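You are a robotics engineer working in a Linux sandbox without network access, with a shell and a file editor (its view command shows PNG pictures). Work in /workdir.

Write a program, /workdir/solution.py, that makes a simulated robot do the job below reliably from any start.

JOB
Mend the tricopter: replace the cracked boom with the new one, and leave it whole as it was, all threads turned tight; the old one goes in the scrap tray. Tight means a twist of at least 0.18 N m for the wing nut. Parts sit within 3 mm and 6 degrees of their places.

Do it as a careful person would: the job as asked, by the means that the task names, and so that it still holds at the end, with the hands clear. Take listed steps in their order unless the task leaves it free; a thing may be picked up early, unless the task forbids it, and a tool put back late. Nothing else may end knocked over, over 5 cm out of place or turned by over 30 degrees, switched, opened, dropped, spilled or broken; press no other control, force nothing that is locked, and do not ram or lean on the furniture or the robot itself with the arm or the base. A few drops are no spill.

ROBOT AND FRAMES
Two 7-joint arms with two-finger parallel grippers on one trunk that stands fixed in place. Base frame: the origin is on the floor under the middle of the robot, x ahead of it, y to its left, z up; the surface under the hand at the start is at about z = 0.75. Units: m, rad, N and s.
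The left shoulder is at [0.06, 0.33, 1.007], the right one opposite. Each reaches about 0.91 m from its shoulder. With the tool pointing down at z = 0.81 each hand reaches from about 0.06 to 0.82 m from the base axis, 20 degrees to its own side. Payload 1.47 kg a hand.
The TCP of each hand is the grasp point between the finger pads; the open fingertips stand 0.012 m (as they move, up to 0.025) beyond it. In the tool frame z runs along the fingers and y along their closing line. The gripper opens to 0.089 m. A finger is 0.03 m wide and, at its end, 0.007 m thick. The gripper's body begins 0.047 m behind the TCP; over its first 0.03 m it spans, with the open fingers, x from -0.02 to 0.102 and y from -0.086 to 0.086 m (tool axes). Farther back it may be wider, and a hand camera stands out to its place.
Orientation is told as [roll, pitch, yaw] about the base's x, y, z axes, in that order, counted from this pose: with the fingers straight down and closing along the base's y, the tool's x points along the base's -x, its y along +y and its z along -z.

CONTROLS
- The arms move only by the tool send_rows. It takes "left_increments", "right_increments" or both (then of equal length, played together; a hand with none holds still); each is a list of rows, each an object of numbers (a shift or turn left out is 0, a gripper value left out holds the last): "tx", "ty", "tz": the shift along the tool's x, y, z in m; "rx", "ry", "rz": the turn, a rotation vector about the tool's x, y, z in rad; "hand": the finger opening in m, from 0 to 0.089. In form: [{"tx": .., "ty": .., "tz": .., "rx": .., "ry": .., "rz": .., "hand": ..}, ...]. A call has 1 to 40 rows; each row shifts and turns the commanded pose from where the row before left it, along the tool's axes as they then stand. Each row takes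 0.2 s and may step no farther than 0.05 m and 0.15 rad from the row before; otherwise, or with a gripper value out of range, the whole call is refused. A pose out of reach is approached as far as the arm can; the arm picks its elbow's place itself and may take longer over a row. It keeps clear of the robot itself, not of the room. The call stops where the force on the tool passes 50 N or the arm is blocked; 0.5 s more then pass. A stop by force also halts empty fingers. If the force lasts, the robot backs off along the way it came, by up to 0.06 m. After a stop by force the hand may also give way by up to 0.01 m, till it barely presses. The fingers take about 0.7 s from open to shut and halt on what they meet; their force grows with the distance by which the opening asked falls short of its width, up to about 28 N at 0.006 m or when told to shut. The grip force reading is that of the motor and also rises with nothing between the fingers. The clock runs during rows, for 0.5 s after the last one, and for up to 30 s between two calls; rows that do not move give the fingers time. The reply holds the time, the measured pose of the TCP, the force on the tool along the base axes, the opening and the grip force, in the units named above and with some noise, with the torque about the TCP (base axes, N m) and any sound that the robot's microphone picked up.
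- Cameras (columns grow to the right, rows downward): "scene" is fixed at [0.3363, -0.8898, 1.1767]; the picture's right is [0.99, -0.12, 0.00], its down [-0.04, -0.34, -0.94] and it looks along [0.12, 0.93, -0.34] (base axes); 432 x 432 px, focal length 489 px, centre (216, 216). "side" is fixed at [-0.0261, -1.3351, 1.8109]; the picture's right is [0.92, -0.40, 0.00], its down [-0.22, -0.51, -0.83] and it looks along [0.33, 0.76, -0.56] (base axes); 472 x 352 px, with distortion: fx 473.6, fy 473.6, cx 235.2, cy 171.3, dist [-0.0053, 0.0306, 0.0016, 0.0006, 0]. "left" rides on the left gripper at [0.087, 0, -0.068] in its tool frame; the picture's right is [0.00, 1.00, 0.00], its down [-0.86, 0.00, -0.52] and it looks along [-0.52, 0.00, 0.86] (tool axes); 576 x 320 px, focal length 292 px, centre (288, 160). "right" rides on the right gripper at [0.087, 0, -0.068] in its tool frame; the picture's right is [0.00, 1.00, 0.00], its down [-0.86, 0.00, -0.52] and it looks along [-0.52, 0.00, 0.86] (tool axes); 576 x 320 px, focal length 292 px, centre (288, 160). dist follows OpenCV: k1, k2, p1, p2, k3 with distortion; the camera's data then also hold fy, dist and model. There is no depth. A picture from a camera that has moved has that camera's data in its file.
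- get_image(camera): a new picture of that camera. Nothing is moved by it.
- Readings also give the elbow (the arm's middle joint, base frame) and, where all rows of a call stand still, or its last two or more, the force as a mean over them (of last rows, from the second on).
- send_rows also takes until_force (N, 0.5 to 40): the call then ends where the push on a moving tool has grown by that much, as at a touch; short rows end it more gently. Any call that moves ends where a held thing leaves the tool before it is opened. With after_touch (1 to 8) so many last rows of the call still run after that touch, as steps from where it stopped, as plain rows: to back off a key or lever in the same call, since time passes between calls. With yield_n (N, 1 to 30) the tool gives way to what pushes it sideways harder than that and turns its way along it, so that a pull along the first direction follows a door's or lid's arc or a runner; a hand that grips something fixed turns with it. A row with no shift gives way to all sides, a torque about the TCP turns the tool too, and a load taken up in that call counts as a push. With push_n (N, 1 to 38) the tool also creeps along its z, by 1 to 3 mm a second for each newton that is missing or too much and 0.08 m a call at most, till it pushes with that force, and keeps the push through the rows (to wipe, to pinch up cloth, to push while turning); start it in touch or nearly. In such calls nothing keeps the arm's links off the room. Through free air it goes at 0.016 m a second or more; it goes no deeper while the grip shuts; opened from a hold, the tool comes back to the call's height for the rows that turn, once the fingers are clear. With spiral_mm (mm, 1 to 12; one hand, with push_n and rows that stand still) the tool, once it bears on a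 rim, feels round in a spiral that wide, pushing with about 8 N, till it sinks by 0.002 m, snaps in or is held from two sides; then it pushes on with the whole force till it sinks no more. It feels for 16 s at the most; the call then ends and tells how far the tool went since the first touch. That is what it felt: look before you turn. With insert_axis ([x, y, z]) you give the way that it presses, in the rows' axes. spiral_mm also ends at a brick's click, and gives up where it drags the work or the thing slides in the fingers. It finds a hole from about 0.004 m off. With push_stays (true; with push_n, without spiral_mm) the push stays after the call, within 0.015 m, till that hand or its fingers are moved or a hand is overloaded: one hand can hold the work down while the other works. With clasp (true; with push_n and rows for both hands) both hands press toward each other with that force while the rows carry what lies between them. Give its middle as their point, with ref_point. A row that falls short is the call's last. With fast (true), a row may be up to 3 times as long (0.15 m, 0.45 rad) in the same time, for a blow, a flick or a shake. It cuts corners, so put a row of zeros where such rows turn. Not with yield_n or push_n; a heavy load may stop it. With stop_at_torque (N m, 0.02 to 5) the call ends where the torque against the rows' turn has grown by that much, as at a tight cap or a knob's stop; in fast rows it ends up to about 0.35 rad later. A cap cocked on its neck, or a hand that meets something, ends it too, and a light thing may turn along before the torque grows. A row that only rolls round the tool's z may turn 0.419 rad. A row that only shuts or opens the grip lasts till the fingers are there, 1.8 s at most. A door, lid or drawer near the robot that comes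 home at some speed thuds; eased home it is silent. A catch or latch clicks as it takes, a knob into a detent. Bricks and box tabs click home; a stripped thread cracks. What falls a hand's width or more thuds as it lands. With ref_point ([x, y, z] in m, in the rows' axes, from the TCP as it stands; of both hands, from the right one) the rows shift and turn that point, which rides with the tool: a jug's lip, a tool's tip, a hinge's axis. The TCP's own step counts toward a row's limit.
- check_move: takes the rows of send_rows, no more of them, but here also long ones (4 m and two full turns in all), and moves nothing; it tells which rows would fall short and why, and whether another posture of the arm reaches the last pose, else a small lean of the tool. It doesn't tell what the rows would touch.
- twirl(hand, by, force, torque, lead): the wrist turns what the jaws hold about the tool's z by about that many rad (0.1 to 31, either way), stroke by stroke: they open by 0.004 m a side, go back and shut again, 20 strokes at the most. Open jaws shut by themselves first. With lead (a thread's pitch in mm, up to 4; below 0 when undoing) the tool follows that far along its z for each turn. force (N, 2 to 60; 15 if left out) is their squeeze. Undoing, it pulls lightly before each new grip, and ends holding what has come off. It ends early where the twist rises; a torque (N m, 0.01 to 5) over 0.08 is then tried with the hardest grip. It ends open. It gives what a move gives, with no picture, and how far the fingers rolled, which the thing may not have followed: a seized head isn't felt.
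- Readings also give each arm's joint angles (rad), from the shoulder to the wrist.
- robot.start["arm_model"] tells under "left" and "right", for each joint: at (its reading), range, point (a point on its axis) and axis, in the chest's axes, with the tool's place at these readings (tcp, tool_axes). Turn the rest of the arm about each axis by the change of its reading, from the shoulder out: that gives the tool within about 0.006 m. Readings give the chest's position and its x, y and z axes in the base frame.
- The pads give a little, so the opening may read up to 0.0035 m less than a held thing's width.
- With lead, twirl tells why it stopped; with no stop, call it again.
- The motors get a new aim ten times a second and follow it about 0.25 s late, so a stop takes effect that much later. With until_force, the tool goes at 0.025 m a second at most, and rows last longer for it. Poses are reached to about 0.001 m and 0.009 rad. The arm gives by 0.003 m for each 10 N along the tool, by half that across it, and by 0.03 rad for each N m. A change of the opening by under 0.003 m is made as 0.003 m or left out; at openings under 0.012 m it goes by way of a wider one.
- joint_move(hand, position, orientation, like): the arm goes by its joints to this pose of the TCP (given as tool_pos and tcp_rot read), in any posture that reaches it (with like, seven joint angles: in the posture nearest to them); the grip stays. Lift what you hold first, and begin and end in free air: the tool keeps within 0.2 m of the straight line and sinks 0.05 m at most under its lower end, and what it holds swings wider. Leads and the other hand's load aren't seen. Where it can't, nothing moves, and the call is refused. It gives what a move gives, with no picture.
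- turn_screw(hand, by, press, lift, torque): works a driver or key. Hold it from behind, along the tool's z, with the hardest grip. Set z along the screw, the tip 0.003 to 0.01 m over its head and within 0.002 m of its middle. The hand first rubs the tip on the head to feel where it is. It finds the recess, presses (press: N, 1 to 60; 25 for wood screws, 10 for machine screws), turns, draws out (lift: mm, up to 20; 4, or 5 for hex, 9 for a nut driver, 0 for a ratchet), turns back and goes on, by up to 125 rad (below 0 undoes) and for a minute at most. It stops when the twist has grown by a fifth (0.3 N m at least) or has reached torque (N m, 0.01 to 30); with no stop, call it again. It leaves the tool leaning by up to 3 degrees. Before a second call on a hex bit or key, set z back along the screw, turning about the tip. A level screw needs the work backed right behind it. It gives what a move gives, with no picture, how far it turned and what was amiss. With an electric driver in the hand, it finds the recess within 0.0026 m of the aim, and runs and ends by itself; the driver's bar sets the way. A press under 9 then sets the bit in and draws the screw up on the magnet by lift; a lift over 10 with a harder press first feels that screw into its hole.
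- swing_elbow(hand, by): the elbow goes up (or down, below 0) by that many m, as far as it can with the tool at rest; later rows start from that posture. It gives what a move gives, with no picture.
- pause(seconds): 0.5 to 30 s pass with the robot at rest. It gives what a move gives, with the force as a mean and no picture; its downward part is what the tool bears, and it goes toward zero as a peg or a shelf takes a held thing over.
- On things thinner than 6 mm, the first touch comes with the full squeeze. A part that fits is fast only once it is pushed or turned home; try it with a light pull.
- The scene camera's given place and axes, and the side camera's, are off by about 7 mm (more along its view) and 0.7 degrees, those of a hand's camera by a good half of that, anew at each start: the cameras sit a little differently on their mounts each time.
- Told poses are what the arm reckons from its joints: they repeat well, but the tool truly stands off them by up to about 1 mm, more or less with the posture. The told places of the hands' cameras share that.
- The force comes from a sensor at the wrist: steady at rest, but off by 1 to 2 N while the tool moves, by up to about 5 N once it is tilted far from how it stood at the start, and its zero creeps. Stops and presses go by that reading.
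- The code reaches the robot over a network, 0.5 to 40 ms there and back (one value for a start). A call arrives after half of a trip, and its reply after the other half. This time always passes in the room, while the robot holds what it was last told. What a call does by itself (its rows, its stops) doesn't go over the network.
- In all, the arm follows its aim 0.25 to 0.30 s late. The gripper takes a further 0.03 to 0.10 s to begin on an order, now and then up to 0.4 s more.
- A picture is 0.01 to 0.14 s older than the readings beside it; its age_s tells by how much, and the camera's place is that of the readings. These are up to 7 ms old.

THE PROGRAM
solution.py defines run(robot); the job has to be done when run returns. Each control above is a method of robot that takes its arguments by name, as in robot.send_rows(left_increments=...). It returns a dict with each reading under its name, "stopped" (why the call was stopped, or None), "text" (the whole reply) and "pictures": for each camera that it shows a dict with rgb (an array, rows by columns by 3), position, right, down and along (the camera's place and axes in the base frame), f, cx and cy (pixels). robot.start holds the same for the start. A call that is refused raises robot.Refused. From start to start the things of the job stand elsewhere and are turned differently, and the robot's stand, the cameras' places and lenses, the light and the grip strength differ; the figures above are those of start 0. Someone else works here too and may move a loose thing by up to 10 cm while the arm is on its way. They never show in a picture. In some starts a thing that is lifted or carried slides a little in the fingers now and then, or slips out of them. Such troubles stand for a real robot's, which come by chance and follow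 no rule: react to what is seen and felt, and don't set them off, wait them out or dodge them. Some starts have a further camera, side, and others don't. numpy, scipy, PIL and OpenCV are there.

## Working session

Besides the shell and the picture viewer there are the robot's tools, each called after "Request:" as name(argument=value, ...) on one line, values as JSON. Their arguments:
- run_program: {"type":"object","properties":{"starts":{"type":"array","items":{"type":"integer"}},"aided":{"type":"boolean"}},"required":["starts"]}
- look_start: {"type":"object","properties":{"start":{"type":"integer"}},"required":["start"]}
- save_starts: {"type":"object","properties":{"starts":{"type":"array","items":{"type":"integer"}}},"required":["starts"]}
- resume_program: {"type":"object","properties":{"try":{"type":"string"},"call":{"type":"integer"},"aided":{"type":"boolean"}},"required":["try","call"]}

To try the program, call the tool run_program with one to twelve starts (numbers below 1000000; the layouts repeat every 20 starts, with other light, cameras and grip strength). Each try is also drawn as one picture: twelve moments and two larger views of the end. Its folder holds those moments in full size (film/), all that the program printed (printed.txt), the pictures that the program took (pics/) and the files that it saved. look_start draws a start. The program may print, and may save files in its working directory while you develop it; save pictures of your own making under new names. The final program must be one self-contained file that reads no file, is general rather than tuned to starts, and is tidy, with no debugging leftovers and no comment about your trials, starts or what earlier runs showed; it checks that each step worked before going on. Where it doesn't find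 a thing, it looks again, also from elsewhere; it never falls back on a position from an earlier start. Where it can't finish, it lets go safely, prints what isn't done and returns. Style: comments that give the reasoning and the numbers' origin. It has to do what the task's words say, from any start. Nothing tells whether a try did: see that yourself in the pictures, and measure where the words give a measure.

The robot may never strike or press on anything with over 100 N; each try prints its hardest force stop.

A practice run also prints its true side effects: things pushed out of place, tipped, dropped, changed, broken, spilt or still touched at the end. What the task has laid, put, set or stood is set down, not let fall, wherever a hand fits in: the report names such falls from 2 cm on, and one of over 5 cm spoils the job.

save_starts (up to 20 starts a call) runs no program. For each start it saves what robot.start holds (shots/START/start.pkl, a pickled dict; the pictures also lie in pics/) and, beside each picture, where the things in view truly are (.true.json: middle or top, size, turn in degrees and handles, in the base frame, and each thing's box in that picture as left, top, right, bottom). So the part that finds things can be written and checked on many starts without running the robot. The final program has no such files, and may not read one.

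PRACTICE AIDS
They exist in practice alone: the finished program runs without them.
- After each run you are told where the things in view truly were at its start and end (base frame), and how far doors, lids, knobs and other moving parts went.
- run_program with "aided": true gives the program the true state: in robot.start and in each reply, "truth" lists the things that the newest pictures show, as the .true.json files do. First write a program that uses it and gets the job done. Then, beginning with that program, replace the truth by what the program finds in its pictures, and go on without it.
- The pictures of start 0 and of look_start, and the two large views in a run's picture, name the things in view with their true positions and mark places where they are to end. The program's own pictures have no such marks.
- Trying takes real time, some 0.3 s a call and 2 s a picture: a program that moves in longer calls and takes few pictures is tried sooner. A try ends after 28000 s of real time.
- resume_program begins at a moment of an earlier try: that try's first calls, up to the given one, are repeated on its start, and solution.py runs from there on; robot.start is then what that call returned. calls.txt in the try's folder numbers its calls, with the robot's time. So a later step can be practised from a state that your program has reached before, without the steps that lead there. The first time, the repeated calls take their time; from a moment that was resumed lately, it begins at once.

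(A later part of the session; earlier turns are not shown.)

```bash
cd /workdir && sed -n 350,615p see.py
```

```text
        """Share of bare table among those of the points that are in sight."""
        return self.share(self.table & self.open, points) / max(0.25, self.share(self.open, points))

    def patch(self, centre, half, step):
        """A level square of points and their pixels: sampled there, a picture looks as from straight above."""
        s = np.arange(-round(half / step), round(half / step) + 1) * step
        points = np.stack([*np.meshgrid(centre[0] + s, centre[1] + s), np.full((len(s), len(s)), centre[2])], -1)
        return points, self.pixels(points)

    def plan(self, layer, z):
        return self.sample(layer, self.pixels(GRID + z * UP))

    def hull(self, points):
        """The points' pixels, and the indices of those that form their outline."""
        uv = self.pixels(points)
        return uv, cv2.convexHull(uv.astype(np.float32), returnPoints=False)[:, 0]

    def outline(self, T, pieces, border=0):
        """Mask of the pieces at pose T, on a canvas that is wider than the picture by the border."""
        mask = np.zeros(np.add(self.table.shape, 2 * border), np.uint8)
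        for piece in pieces:
            uv, hull = self.hull(place(T, piece))
            cv2.fillConvexPoly(mask, np.round(np.clip(uv[hull], -2000, 2000) + border).astype(np.int32), 1)
        return mask > 0

    def filled(self, mask, T, pieces):
        """Share of the pieces' outline that the mask fills."""
        inside = self.outline(T, pieces) & self.open
        return (mask & inside).sum() / max(1, inside.sum())

    def shown(self, T, pieces):
        """Share of the pieces' outline that is in the picture and not behind a finger."""
        return (self.outline(T, pieces) & self.open).sum() / max(1, self.outline(T, pieces, 300).sum())

    def snugness(self, T, pieces, margin=0.008):
        """Overlap (0 to 1) of the pieces' outline with whatever is not table within the margin of it.

        A real part is surrounded by table and scores high. Its printed picture on the leaflet is not.
        """
        inside = self.outline(T, pieces)
        near = morph(inside, cv2.MORPH_DILATE, 2 * round(margin * self.f / np.linalg.norm(self.eye - origin(T))) + 1)
        inside, thing = inside & self.open, ~self.table & self.open & near
        return (inside & thing).sum() / max(1, (inside | thing).sum())


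class Evidence:
    """A picture of weights for (+) and against (-) a piece; called with the piece's corners, it sums them over it.

    With running sums along the rows, only the rim has to be visited (Green's theorem). That is fast, and smooth
    to a fraction of a pixel.
    """

    def __init__(self, view, weight):
        self.view = view
        self.sums = np.cumsum(np.pad(np.asarray(weight, np.float32), 1), 1)

    def __call__(self, corners):
        uv, hull = self.view.hull(corners)
        step = np.roll(uv[hull], -1, 0) - uv[hull]
        n = int(min(60, max(3, np.abs(step[:, 1]).max() / 2)))
        rim = uv[hull, None] + (np.arange(n)[:, None] + 0.5) / n * step[:, None] + (0.5, 1.0)
        return float(self.view.sample(self.sums, rim, cv2.BORDER_REPLICATE).mean(1) @ step[:, 1])


def climb(score, start, steps, rounds, move=nudged):
    """Pattern search for the best (score, pose): try a step each way, and halve the steps when none helps."""
    x, steps = np.zeros(len(steps)), np.diag(steps)
    best = score(start)
    for _ in range(rounds):
        for _ in range(25):
            before = best
            for step in (*steps, *-steps):
                value = score(move(start, x + step))
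                if value > best + 1e-6:
                    best, x = value, x + step
            if best == before:
                break
        steps = steps / 2
    return best, move(start, x)


def best_of(fits):
    return max(fits, key=lambda fit: fit[0])[1]


def solve(misses, x):
    """Least squares on misses in pixels; those far over 0.7 px count as outliers."""
    return least_squares(misses, x, x_scale=0.01, loss='cauchy', f_scale=0.7).x


# ================================================================ finding the clamp disc

def dark_dots(view, near):
    """Middles of the dark spots in orange within 42 mm of a point, taken to lie at its height."""
    points, uv = view.patch(near, 0.042, 0.0004)
    bright = cv2.GaussianBlur(view.sample(view.norm[..., 0] + view.norm[..., 1], uv), (0, 0), 1.0)
    orange = view.sample(view.orange, uv)
    # A dot is darker than the whole of a ring 4 mm (10 steps) round it. No edge or shadow is.
    shifts = [(round(10 * math.sin(a)), round(10 * math.cos(a))) for a in np.arange(12) * math.pi / 6]
    around = np.min([np.roll(bright, s, (0, 1)) for s in shifts], 0)
    within = np.min([np.roll(orange, s, (0, 1)) for s in shifts], 0) > 0.5
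    dip = cv2.GaussianBlur(np.clip(1 - bright / np.maximum(around, 0.1), 0, 0.3) * within, (0, 0), 2.0)
    dots = []
    for i, j in np.argwhere((dip == cv2.dilate(dip, np.ones((9, 9)))) & (dip > 0.03)):
        if 8 < min(i, j) and max(i, j) < len(bright) - 9:
            window = np.s_[i - 8:i + 9, j - 8:j + 9]
            weight = around[i, j] - bright[window]
            weight = np.clip(weight - 0.35 * weight.max(), 1e-9, None)
            dots.append((weight[..., None] * points[window]).sum((0, 1)) / weight.sum())
    return np.array(dots)


def match_dots(view, near):
    """The disc's hexagon through four or more dots, as (pose, dots of the model, their pixels), or None.

    The wing nut may hide two of the six. Each pair of dots, one to three corners apart, proposes a hexagon.
    """
    dots = dark_dots(view, near)
    best = (3.0, None)
    for a in dots:
        for b in dots:
            for corners in (1, 2, 3):
                c = (a + b) / 2 + np.cross(UP, b - a) / 2 / math.tan(corners * math.pi / 6)
                if abs(apart(a, c) / DOTS[0, 0] - 1) > 0.2 or apart(c, near) > 0.016:
                    continue
                T = frame(c - (0, 0, DOTS[0, 2]), math.atan2(a[1] - c[1], a[0] - c[0]))
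                gaps = np.linalg.norm(place(T, ring(apart(a, c), DOTS[0, 2], 6))[:, None] - dots, axis=2)
                hit = gaps.min(1) < 0.0025
                score = hit.sum() - 100 * gaps.min(1)[hit].sum()
                if score > best[0]:
                    best = score, (T, DOTS[hit], view.pixels(dots[gaps.argmin(1)[hit]]))
    return best[1]


def orange_spots(view, z):
    """Middles of the orange patches that have about the disc's size if they lie at height z."""
    found = []
    for blob in blobs(morph(view.orange, cv2.MORPH_OPEN, 3), 120):
        (x, y), radius = cv2.minEnclosingCircle(view.onto(blob, z)[:, :2].astype(np.float32) * 1000)
        if 20 < radius < 42:
            found.append(np.array([x / 1000, y / 1000, z]))
    return found


def find_disc(view, z, prior=None):
    """The disc lying flat with its underside at z, as (pose, dots of the model, their pixels), or None."""
    for near in orange_spots(view, z + 0.01) + ([] if prior is None else [origin(prior)]):
        found = match_dots(view, at(near, z + DOTS[0, 2]))
        if found:
            T, dots, uv = found
            x = solve(lambda x: (view.pixels(place(nudged(T, x), dots)) - uv).ravel(), np.zeros(3))
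            return nudged(T, x), dots, uv
    return None


# ================================================================ finding booms

def boom_score(view):
    """A function that rates a boom's pose: wood or red tape over the stick, black over the motor's end."""
    other = view.table | view.purple | view.orange & ~view.wood
    wood = Evidence(view, 1.0 * (view.timber | view.red) + 0.6 * view.pale - other - 0.4 * view.dark)
    black = Evidence(view, 0.4 * view.open + 0.5 * view.dark - 1.4 * (view.table | view.purple))

    def score(T):
        middle = black(place(T, NECK)) if upright(T) else wood(place(T, TAIL))
        return wood(place(T, WOOD)) + 0.6 * middle + 0.8 * black(place(T, MOTOR)) + 0.4 * black(place(T, FOOT))
    return score


def boom_nudged(T, x):
    """Along and across the boom, turning about its middle, which keeps the search's directions apart."""
    u = heading(yaw_of(T))
    v = np.cross(UP, u)
    return nudged(T, [*(x[0] * u + (x[1] - 0.055 * x[2]) * v)[:2], x[2]])


def boom_quality(view, T):
    """From 0 to 1: is this a whole boom, with table on both sides, and the right colours in the right places?"""
    level = frame(origin(T), yaw_of(T))
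    flanks = [view.on_table(place(level, stick(0.0, 0.08) + (0, y, -0.012))) for y in (-0.03, 0.03)]
    if min(flanks) < 0.2 or view.shown(T, BOOM) < 0.8 or view.filled(view.timber, T, [WOOD]) < 0.15 or \
            view.filled(view.red, T, BOOM) > 0.15:
        return 0.0
    colours = view.filled(view.timber | view.pale | view.red, T, [WOOD]) + view.filled(view.dark, T, BOOM[1:])
    return view.snugness(T, BOOM) * min(1.0, 0.4 + 0.5 * colours)


def find_booms(view, z, wanted):
    """Booms that stand or lie on the table where wanted(point) holds, as (quality, pose), the best first.

    Each long patch of wood, or of anything but table, is tried both ways round, standing and on either side.
    """
    score, found = boom_score(view), []
    for blob in blobs(morph(view.timber | view.red, cv2.MORPH_CLOSE, 5), 60) + \
            blobs(morph(view.open & ~view.table, cv2.MORPH_OPEN, 3), 200):
        points = view.onto(blob, z + 0.015)
        middle = points.mean(0)
        spread, axes = np.linalg.eigh(np.cov(points[:, :2].T))
        length, width = np.sqrt(12 * np.maximum(spread[::-1], 0))       # a bar's variance is its length^2 / 12
        if not (0.028 < length < 0.21 and width < 0.07 and length > 1.8 * width and wanted(middle)) or \
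                view.share(view.table, at(middle, z) + ring(0.05, 0, 24)) < 0.2:
            continue
        fits = []
        for yaw in math.atan2(axes[1, 1], axes[0, 1]) + np.array([0, math.pi]):
            for rest in (np.eye(4), lying_boom(1), lying_boom(-1)):
                seeds = [frame(at(middle - s * heading(yaw), z), yaw) @ rest for s in np.arange(0.0, 0.1, 0.008)]
                fits.append(climb(score, max(seeds, key=score), (0.004, 0.004, 0.06), 4, boom_nudged))
        found.append((boom_quality(view, best_of(fits)), best_of(fits)))
    return sorted(found, key=lambda fit: -fit[0])


def find_rivet(view, T):
    """Pixel of the rivet within 8 mm of where pose T has it, or None.

    It mirrors its surroundings and may be light or dark, so it is sought as a spot 4 mm wide that differs in any
    way from an even, wooden ring round it.
    """
    step = 0.00025
    points, uv = view.patch(place(T, RIVET), 0.012, step)
    colour = np.stack([view.sample(view.norm[..., c], uv) for c in range(3)], -1)
    r = np.hypot(*np.meshgrid(*[np.arange(-16, 17) * step] * 2))

    def mean(layer, kernel):
        return cv2.filter2D(layer, -1, np.float32(kernel / kernel.sum()))
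    rim, core = abs(r - 0.0035) < 0.0004, r < 0.0018
    around = mean(colour, rim)
    uneven = np.sqrt(np.abs(mean(colour ** 2, rim) - around ** 2).sum(2))
    differs = np.sqrt(np.abs(mean(colour ** 2, core) - 2 * around * mean(colour, core) + around ** 2).sum(2))
    wooden = mean(view.sample(view.timber | (view.pale & (view.norm[..., 0] > 0.85)), uv), rim) > 0.8
    score = ((differs - 2 * uneven) * wooden / (around[..., 0] + 0.1))[16:-16, 16:-16]
    if score.max() < 0.08:
        return None
    i, j = np.array(np.unravel_index(score.argmax(), score.shape)) + 16
    window = np.s_[i - 16:i + 17, j - 16:j + 17]
    contrast = np.linalg.norm(colour[window] - around[i, j], axis=2) / differs[i, j]
    weight = np.clip(contrast - 0.25, 0, 0.4) * (r < 0.0032)
    return view.pixels((weight[..., None] * points[window]).sum((0, 1)) / weight.sum())


def fit_boom(view, T):
    """An upright boom near T, or None: its line by its outline, its place along that line by the rivet."""
    _, T = climb(boom_score(view), T, (0.002, 0.002, 0.03), 4, boom_nudged)
    uv = find_rivet(view, T)
    if uv is None:
        return None
    rivet, motor = view.onto(uv, T[2, 3] + RIVET[2]), place(T, (0.09, 0, 0))
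    return frame(at(rivet, T[2, 3]), math.atan2(motor[1] - rivet[1], motor[0] - rivet[0]))


def cracked(view, T):
    """The cracked boom wears a band of red tape, which covers a fifth of this stretch of its stick."""
    return view.share(view.red, place(T, stick(0.015, 0.07))) > 0.06


def taken(view, T):
    """Is there a wooden stick in this seat, with table beside it?"""
    flanks = np.vstack([stick(0.04, 0.07) + (0, y, -0.005) for y in (-0.018, 0.018)])
    return view.share(view.timber | view.red | view.pale, place(T, stick(0.03, 0.07))) > 0.5 and \
        view.filled(view.wood, T, [WOOD]) > 0.12 and view.on_table(place(T, flanks)) > 0.3


# ================================================================ finding the hub

def plate_edges(view, T, reach):
    """Where the plate meets the table, within reach pixels of its outline at pose T.
```

```bash
cd /workdir && sed -n 1,480p job.py
```

```text
# ---------------------------------------------------------------- the job

Part = namedtuple('Part', 'pieces grip width opening middle radius')
PARTS = {
    'wing nut': Part([NUT], frame((0, 0, 0.037)), 0.004, 0.03, 0.0, 0.02),
    'clamp disc': Part([DISC], frame((0, 0, 0.025)), 0.055, 0.075, 0.0, 0.03),
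    'old boom': Part(BOOM, frame((0.051, 0, 0.029)), 0.012, 0.036, 0.058, 0.072),
    'new boom': Part(BOOM, frame((0.051, 0, 0.029)), 0.012, 0.036, 0.058, 0.072),
}
Toppled = namedtuple('Toppled', 'pinch width opening tilt')
TOPPLED = {
    'wing nut': Toppled((0, 0, 0.0163), 0.035, 0.048, math.radians(65)),
    'new boom': Toppled((0.111, 0, 0.041), 0.028, 0.044, math.radians(75)),
}
NUT_ON_WINGS = Toppled((0, 0, 0.024), 0.035, 0.048, math.radians(32))
NUT_INVERTED = Toppled((0, 0, 0.006), 0.016, 0.034, math.radians(65))
DISC_Z, NUT_Z, STUD_Z = 0.018, 0.030, 0.038
CARRY = 0.056
HOVER = 0.105
CLEAR_OF_WINGS = 0.045
PITCH = 0.001
TRIES = 10


class Job:
    def __init__(self, robot):
        self.robot = robot
        self.right, self.left = Arm(robot, 'right'), Arm(robot, 'left')
        self.z = 0.75
        self.bare = np.zeros(GRID.shape[:2], bool)
        self.where = {}
        self.seats = {0, 1, 2}
        self.held = None
        self.give = self.zero = self.slack = None
        self.strokes = 0
        self.disc_yaw = None
        self.disc_wrist = 0.0
        self.first_views = [self.note(View(robot.start['pictures'][arm.side], arm.mount, arm.gap)) for arm in (self.right, self.left)]

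    # ---- looking

    def note(self, view):
        self.bare |= view.plan(morph(view.table, cv2.MORPH_OPEN, 3), self.z) > 0.9
        return view

    def look(self, arm):
        return self.note(arm.look())

    def loose(self, p):
        sticks = np.vstack([place(seat(self.where['hub'], k), stick(0, 0.11)) for k in self.seats])
        return np.linalg.norm(sticks[:, :2] - p[:2], axis=1).min() > 0.012 and self.near_a_hand(p)

    def clear_of_hub(self, boom):
        return min(apart(p, self.middle('hub')) for p in place(boom, stick(-0.009, 0.125))) > 0.045

    def standing_boom(self, view, near):
        T = fit_boom(view, near) if near is not None and upright(near) else None
        if T is None or self.clear_of_hub(T):
            return T
        home = seat(self.where['hub'])
        return T if apart(origin(T), origin(home)) < 0.012 and turn_between(T, home) < 0.3 else None

    def boom_in(self, view, name):
        T = self.standing_boom(view, self.where.get(name))
        if T is not None:
            return T
        for quality, rough in find_booms(view, self.z, self.loose):
            if quality > 0.68 and cracked(view, rough) == (name == 'old boom'):
                T = self.standing_boom(view, rough)
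                if T is not None or self.clear_of_hub(rough):
                    return rough if T is None else T
        return None

    def disc_in(self, view):
        prior = self.where.get('clamp disc')
        found = find_disc(view, self.z + DISC_Z, prior)
        if found and apart(origin(found[0]), self.middle('hub')) < 0.005:
            return found[0]
        found = find_disc(view, self.z, prior)
        out = apart(origin(found[0]), self.middle('hub')) if found else 0
        return found[0] if out > 0.07 and (out < 0.15 or view.on_table(place(found[0], ring(0.045, 0, 24))) > 0.4) else None

    def spy(self, view, name):
        prior = self.where.get(name)
        if name == 'hub':
            T = None if prior is None else fit_hub(view, prior)
            T = find_hub(view, self.z, prior) if T is None else T
        elif name == 'tray':
            T = find_tray(view, self.z, prior)
        elif name == 'clamp disc':
            T = self.disc_in(view)
        elif name == 'wing nut':
            T = find_nut(view, self.z, prior, self.loose)
        else:
            T = self.boom_in(view, name)
        if T is None or not self.near_a_hand(origin(T)):
            return None
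        self.where[name] = T
        return T

    def near_a_hand(self, p):
        return p[0] > 0.2 and abs(p[1]) < 0.65 and min(apart(p, arm.shoulder) for arm in (self.right, self.left)) < 0.8

    def middle(self, name):
        return place(self.where[name], (PARTS[name].middle if name in PARTS else 0, 0, 0))

    def around(self, arm, p):
        for wrist in np.array([2.35, 0.8, -0.8, -2.35]) * (1 if arm.wrist > 0 else -1):
            yaw = arm.yaw_for(p, wrist)
            self.travel(arm, frame(arm.in_reach(at(p - 0.02 * heading(yaw), self.z + 0.21)), yaw), 0.08)
            yield self.look(arm)

    def all_over(self, arm):
        for out, wrist in ((0.48, -2.2), (0.48, 0.0), (0.48, 2.2), (0.58, 2.8), (0.58, 0.0)):
            for bearing in ((0.1, 0.65, -0.3) if arm is self.right else (-0.2, -0.7)):
                p = arm.in_reach(at(arm.shoulder + out * heading(bearing), self.z + 0.25))
                self.travel(arm, frame(p, arm.yaw_for(p, wrist)))
                yield self.look(arm)

    def search(self, arm, name):
        if self.held is not None:
            self.put_aside(arm)
            self.search(arm, name)
            raise Mishap('the %s had been moved' % name)
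        for _ in range(3 * (name in self.where)):
            views = []
            for view in self.around(arm, self.middle(name)):
                if self.spy(view, name) is not None:
                    return self.where[name]
                views.append(view)
            if name not in PARTS or not self.rescue(arm, name, views):
                break
        for view in self.all_over(arm):
            if self.spy(view, name) is not None:
                return self.where[name]
        raise Mishap('the %s is nowhere to be seen' % name)

    def sight(self, arm, name):
        T = self.spy(self.look(arm), name)
        return self.search(arm, name) if T is None else T

    def over_hub(self, offset):
        arm = self.right
        for _ in range(4):
            hub = self.where['hub']
            self.travel(arm, offset(hub))
            view = self.look(arm)
            T = fit_hub(view, hub)
            if T is None and self.spy(view, 'hub') is None:
                self.search(arm, 'hub')
            elif T is not None:
                self.where['hub'] = T
                return view
        raise Mishap('the hub cannot be made out')

    # ---- finding room

    def walls(self):
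        _, labels = cv2.connectedComponents((~morph(self.bare, cv2.MORPH_CLOSE, 3)).astype(np.uint8))
        return depth(labels != labels[0, 0])

    def room(self, but):
        room = depth(morph(self.bare, cv2.MORPH_CLOSE, 3))
        for name in self.where.keys() - {but}:
            extent = {'hub': 0.148, 'tray': 0.112}.get(name) or PARTS[name].radius
            room = np.minimum(room, distances(self.middle(name)) - extent)
        return room

    def free_spot(self, arms, radius, cost, but=None):
        views = self.all_over(arms[0])
        while True:
            room = self.room(but)
            total = cost + 3 * np.clip(0.12 - self.walls(), 0, None) + 3 * np.clip(radius + 0.03 - room, 0, None)
            total[room < radius] = np.inf
            for arm in arms:
                out = distances(arm.shoulder)
                total += 3 * np.clip(out - 0.58, 0, None)
                total[(out < (0.3 if arm is self.right else 0.38)) | (out > 0.68)] = np.inf
            if np.isfinite(total.min()):
                return at(GRID[np.unravel_index(total.argmin(), total.shape)], self.z)
            if self.held is not None or next(views, None) is None:
                raise Mishap('there is no free place on the table')

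    def travel(self, arm, goal, gap=None, exact=False):
        other = self.left if arm is self.right else self.right
        self.withdraw(other)
        if arm.resting or (arm.twisted() and self.held is None):
            if arm.aim[2, 3] < self.z + HOVER + 0.05:
                arm.rise(self.z + HOVER + 0.06)
            p = arm.in_reach(at(origin(goal), max(goal[2, 3], self.z + HOVER + 0.06)))
            arm.resting = False
            arm.swing(frame(p, arm.yaw_for(p, np.clip(arm.wrist_at(p, yaw_of(goal)), -2.8, 2.8))))
        high = max(arm.aim[2, 3], goal[2, 3])
        if apart(origin(arm.aim), origin(goal)) > 0.02 or turn_between(arm.aim, goal) > 0.2:
            high = max(high, self.z + (HOVER if self.held is None else CARRY + PARTS[self.held].grip[2, 3]))
        if arm.aim[2, 3] < min(high - 0.002, self.z + HOVER):
            arm.rise(min(high, self.z + HOVER + 0.02), 0.015)
        step = 0.04 if self.held is None else 0.025
        start, end = origin(arm.aim), origin(goal)
        if turn_between(arm.aim, goal) > 0.6 and high < self.z + 0.18:
            walls = self.walls()
            if walls[distances(start, end) < CELL].min(initial=1) < 0.1:
                detour = distances(start) + distances(end) + 9 * (walls < 0.11) + 9 * (distances(arm.shoulder) > 0.66)
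                via = at(GRID[np.unravel_index(detour.argmin(), detour.shape)], high)
                for T in (arm.aim, goal):
                    arm.go(frame(via, yaw_of(T) + arm.bearing(via) - arm.bearing(origin(T))), step)
        if goal[2, 3] < self.z + HOVER - 0.002 and goal[2, 3] < high - 0.002:
            arm.go(raised(goal, min(high, self.z + HOVER)), step, gap)
            arm.go(goal, 0.01, exact=exact, until_force=5)
        else:
            arm.go(goal, step, gap, exact)

    def withdraw(self, arm):
        if not arm.resting:
            arm.rise(self.z + HOVER + 0.02)
            p = at(arm.shoulder + 0.32 * heading(0.2 * arm.sign - 0.3), self.z + (0.3 if arm is self.right else 0.45))
            arm.swing(frame(p, arm.yaw_for(p, np.clip(arm.wrist, -2.4, 2.4))), 0.35)
            arm.resting = True

    # ---- picking up and setting down

    def hold_for(self, name):
        T = self.where[name]
        if name == 'wing nut' and T[2, 2] < -0.3:
            return NUT_INVERTED if inverted(T) else NUT_ON_WINGS
        return PARTS[name] if upright(T) else TOPPLED.get(name, PARTS[name])

    def grip_pose(self, arm, name):
        T, hold = self.where[name], self.hold_for(name)
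        if hold is NUT_INVERTED:
            return frame(at(origin(T), self.z + 0.035), arm.nearest_yaw(T, math.pi, 0.0))
        if hold is not PARTS[name]:
            z = self.z + fingertip(hold.width) + 0.0006
            return frame(at(place(T, hold.pinch), z), math.atan2(-T[1, 2], -T[0, 2]))
        if not upright(T):
            return frame(at(place(T, (0.051, 0, 0.012)), self.z + 0.027), yaw_of(T))
        if name == 'wing nut':
            T = frame(origin(T), arm.nearest_yaw(T, math.pi, 0.0))
        elif name == 'clamp disc':
            T = frame(origin(T), self.disc_grip_yaw(arm, T))
        return T @ PARTS[name].grip

    def disc_grip_yaw(self, arm, T):
        if T[2, 3] > self.z + 0.01:
            return arm.nearest_yaw(self.where['hub'], math.pi / 3, 0.0)
        return arm.yaw_for(origin(T), 0.0)

    def level_wings(self, arm):
        opening = arm.gap
        arm.release(0.023)
        arm.lower(self.z + 0.0102 + fingertip(0.023), 3.0, 0.008)
        arm.go(arm.by(0.004 * UP), 0.001)
        arm.release(opening)

    def reach_for(self, arm, name):
        unseen = blocked = 0
        for _ in range(8):
            standing = upright(self.where[name])
            above = raised(self.grip_pose(arm, name), self.z + HOVER)
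            if apart(origin(above), arm.shoulder) > arm.reach(self.z + HOVER):
                self.search(arm, name)
                continue
            self.travel(arm, above, self.hold_for(name).opening)
            self.sight(arm, name)
            goal = self.grip_pose(arm, name)
            if apart(origin(goal), origin(arm.aim)) > 0.015 or turn_between(goal, arm.aim) > 0.2 or \
                    arm.aim[2, 3] > self.z + HOVER + 0.01 or upright(self.where[name]) != standing:
                continue
            arm.go(raised(goal, max(goal[2, 3] + 0.03, self.z + 0.078)), 0.02, exact=True)
            if self.hold_for(name) is TOPPLED['wing nut']:
                self.level_wings(arm)
            if arm.lower(goal[2, 3], 4.0, 0.0):
                blocked += 1
                if blocked > standing:
                    self.rescue(arm, name, list(self.around(arm, self.middle(name))))
            elif standing and self.spy(self.look(arm), name) is None and not unseen:
                unseen += 1
            else:
                goal = self.grip_pose(arm, name)
                if apart(origin(goal), origin(arm.pose)) < 0.006 and turn_between(goal, arm.pose) < 0.15:
                    if np.linalg.norm(origin(goal) - origin(arm.pose)) > 0.0008 or turn_between(goal, arm.pose) > 0.02:
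                        arm.aim = arm.pose
                        arm.go(goal)
                    return self.hold_for(name)
        raise Mishap('the %s could not be gripped' % name)

    def fetch(self, arm, name):
        if name not in self.where:
            self.search(arm, name)
        for _ in range(5):
            hold = self.reach_for(arm, name)
            if hold is not PARTS[name]:
                if not arm.close_in():
                    raise Mishap('the fallen %s was missed' % name)
            elif arm.shut(hold.width) > 0.012 and name == 'wing nut':
                hold = NUT_INVERTED
            else:
                arm.confirm(hold.width)
                self.held = name
                inside = relative(arm.pose, self.where[name])
                yaw = yaw_of(inside) if name == 'clamp disc' else yaw_of(inside) - wrap(yaw_of(inside), math.pi)
                return frame((inside[0, 3], 0, inside[2, 3]), yaw)
            arm.width, self.held = arm.gap, name
            self.stand_up(arm, hold)
        raise Mishap('the %s will not stand' % name)

    def stand_up(self, arm, hold):
        name = self.held
        here, radius, room = origin(arm.pose), PARTS[name].radius + 0.03, self.room(name)
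        plans = []
        for wrist in (-0.85, 0.85):
            yaw = arm.yaw_for(here, wrist)
            behind = [ndimage.shift(room, -d * heading(yaw)[:2] / CELL, order=0) for d in (0.06, 0.12)]
            cost = distances(here) + 4 * np.clip(0.05 - np.minimum(*behind), 0, None) + 3 * np.clip(0.5 - distances(arm.shoulder), 0, None)
            p = self.free_spot([arm], radius, cost, name)
            plans.append((cost.flat[distances(p).argmin()] + 0.02 * abs(arm.wrist - wrist), p, yaw))
        _, p, yaw = min(plans, key=lambda plan: plan[0])
        self.lift(arm)
        self.travel(arm, frame(at(p, arm.aim[2, 3]), yaw))
        tilted = frame(at(p, self.z + 0.075), yaw, hold.tilt)
        arm.go(tilted, 0.02, until_force=10)
        arm.lower(self.z + 0.015, 3.0, 0.045)
        arm.release(hold.opening + 0.01)
        self.held = None
        self.where[name] = frame(at(p - 0.015 * heading(yaw), self.z), yaw)
        arm.go(arm.by(0.05 * arm.aim[:3, 2] + 0.02 * UP), 0.01)
        arm.go(frame(at(p, self.z + HOVER + 0.03), yaw), 0.02)
        self.sight(arm, name)

    def locate_askew(self, name, views):
        hub, part = self.where['hub'], PARTS[name]
        booms = [place(seat(hub, k), piece) for k in self.seats for piece in BOOM]
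        others = [place(self.where[n], piece) for n in self.where.keys() & PARTS.keys() - {name} for piece in PARTS[n].pieces]
        fixed = [place(hub, piece) for piece in HUB] + [place(self.where['tray'], piece) for piece in TRAY_WALLS]
        points, _ = views[0].patch(at(self.middle(name), self.z), 0.13, 0.001)
        floor = relief(booms + others + fixed, points)
        masks = []
        for view in views:
            if name == 'wing nut':
                mask = (greyness(view) > 0.6) & (view.norm[..., 1] > 0.62)
            else:
                mask = view.orange if name == 'clamp disc' else morph(view.timber, cv2.MORPH_CLOSE, 17)
            masks.append(mask & view.open & ~morph(outline(view, np.eye(4), booms), cv2.MORPH_DILATE, 3))
        bodies = carve(views, masks, points, floor)
        if part.pieces is BOOM:
            bodies = list(sticks_through(bodies, views, masks))
            black = [morph(view.dark & ~outline(view, np.eye(4), booms + fixed), cv2.MORPH_OPEN, 5) for view in views]
            motors = list(carve(views, black, points, floor))
        for spots in bodies:
            middle = spots.mean(0)
            size = np.linalg.norm(spots - middle, axis=1).max() / part.radius
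            if not 0.3 < size < 1.3 or self.bare[abs(distances(middle) - 0.09) < CELL].mean() < 0.35:
                continue
            if part.pieces is BOOM:
                own = [motor for motor in motors if len(motor) and np.linalg.norm(spots - motor.mean(0), axis=1).min() < 0.025]
                pinch = pinch_for(spots, 0.023, points, np.maximum(floor, relief(motors, points))) or \
                    pinch_for(np.vstack([spots, *own]), 0.055, points, floor, 0.017)
            else:
                pinch = pinch_for(spots, 0.07, points, floor)
            if pinch:
                return at(middle, self.z), *pinch
        return None, None, None

    def rescue(self, arm, name, views):
        middle, tips, opening = self.locate_askew(name, views)
        if tips is None:
            return False
        part = PARTS[name]
        carry = self.free_spot([arm], part.radius + 0.03, distances(middle), name) - middle
        goal = frame(origin(tips) + 0.025 * UP, arm.nearest_yaw(tips, math.pi, 0.0))
        self.travel(arm, raised(goal, self.z + HOVER), opening, exact=True)
        unloaded = arm.rest()
        arm.lower(goal[2, 3], 4.0, 0.0)
        self.where[name] = frame(middle, yaw_of(goal)) @ frame((-part.middle, 0, 0))
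        if not arm.close_in():
            arm.release(opening)
            return True
        arm.go(arm.by(0.008 * UP), 0.002)
        if arm.rest()[2] > unloaded[2] - 1.8:
            arm.width, self.held = arm.gap, name
            arm.rise(self.z + HOVER + 0.015, 0.005)
            self.travel(arm, arm.by(carry))
            arm.lower(self.z + 0.025, 5.0, 0.04)
            self.where[name] = shifted(self.where[name], carry)
        else:
            arm.go(arm.by(-0.008 * UP), 0.002)
        on_edge = name == 'clamp disc' and self.held and arm.gap < 0.02
        arm.release(0.089 if on_edge else opening)
        self.held = None
        if on_edge:
            arm.rise(self.z + 0.058)
            arm.go(arm.by(0.06 * arm.aim[:3, 1]), 0.004, until_force=5)
            self.where[name] = shifted(self.where[name], 0.033 * arm.aim[:3, 1])
        return True

    def lift(self, arm):
        arm.rise(self.z + CARRY + PARTS[self.held].grip[2, 3], 0.008)

    def set_down(self, arm, z):
        name = self.held
        arm.lower(z - 0.004, 3.0, 0.014)
        if arm.pose[2, 3] > z + 0.01:
            self.bare &= distances(origin(arm.pose)) > PARTS[name].radius
            raise Mishap('something lies where the %s was to be set down' % name)
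        arm.release(max(PARTS[name].opening, arm.gap + 0.012))
        self.held = None
        self.where[name] = raised(arm.pose @ np.linalg.inv(PARTS[name].grip), self.z)

    def park(self, arm, p, yaw):
        name = self.held
        self.travel(arm, frame(at(p, arm.aim[2, 3]), yaw))
        self.set_down(arm, self.z + PARTS[name].grip[2, 3])
        arm.rise(self.z + HOVER)
        self.sight(arm, name)

    def put_aside(self, arm):
        name = self.held
        self.lift(arm)
        self.park(arm, self.free_spot([arm], PARTS[name].radius + 0.02, distances(origin(arm.aim)), name), yaw_of(arm.aim))

    def parking(self, name):
        hub = self.where['hub']
        cost = distances(origin(hub))
        for other in ('tray', 'new boom'):
            cost = cost + 2 * np.clip(0.12 - distances(place(hub, (0.08, 0, 0)), self.middle(other)), 0, None)
        if self.scrapper(seat(hub)) is None:
            cost = cost + np.clip(0.75 - distances(self.left.shoulder), 0, None)
        return self.free_spot([self.right], PARTS[name].opening / 2 + 0.025, cost, name)

    # ---- the steps

    def find(self, name):
        if name in self.where or not any(self.spy(view, name) is not None for view in self.first_views):
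            self.search(self.right, name)

    def survey(self):
        self.find('hub')
        self.calibrate(self.right)
        self.give = -0.0002 * heading(self.right.bearing(self.middle('hub'))) - 0.00055 * UP
        self.first_views[0].remount(self.right.mount)
        self.find('tray')
        self.find('new boom')
        if self.scrapper(seat(self.where['hub'])) is self.left:
            self.calibrate(self.left)

    def feel_table(self):
        arm = self.right
        p = self.free_spot([arm], 0.05, distances(origin(arm.pose)))
        self.travel(arm, frame(at(p, self.z + HOVER), arm.yaw_for(p, -2.2)), 0.0)
        if not arm.lower(self.z - 0.02, 4.0, 0.0):
            raise Mishap('the table is not where it should be')
        arm.go(arm.by(0.004 * UP))
        if not arm.lower(arm.aim[2, 3] - 0.008, 3.0):
            raise Mishap('the table is not where it should be')
        self.z = arm.pose[2, 3] - fingertip(arm.gap)
        arm.go(raised(arm.aim, self.z + HOVER), 0.03, gap=CLEAR_OF_WINGS)

    def calibrate(self, arm):
        seen = []
        for wrist, height in ((-2.2, 0.15), (-2.2, HOVER), (-0.7, HOVER), (0.8, HOVER), (2.2, HOVER), (2.2, 0.15)):
            p = arm.in_reach(at(origin(self.where['hub']), self.z + height))
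            self.travel(arm, frame(p, arm.yaw_for(p, wrist)), CLEAR_OF_WINGS)
            view = self.look(arm)
            found = find_disc(view, self.z + DISC_Z, self.where['hub'])
            if found:
                seen.append((view, *found))
            if not found or apart(origin(found[0]), origin(self.where['hub'])) > 0.02:
                self.sight(arm, 'hub')
        seen = [s for s in seen if apart(origin(s[1]), origin(seen[-1][1])) < 0.02]
        if len(seen) < 4:
            raise Mishap('the clamp disc was not seen well enough to check the camera')
        first = seen[0][1]

        def misses(x):
            out = [x[:6] / (0.012, 0.012, 0.02, 0.025, 0.025, 0.025)]
            for view, T, dots, uv in seen:
                view.remount(x[:6])
                sixths = yaw_of(T) - yaw_of(first) - wrap(yaw_of(T) - yaw_of(first), math.pi / 3)
```

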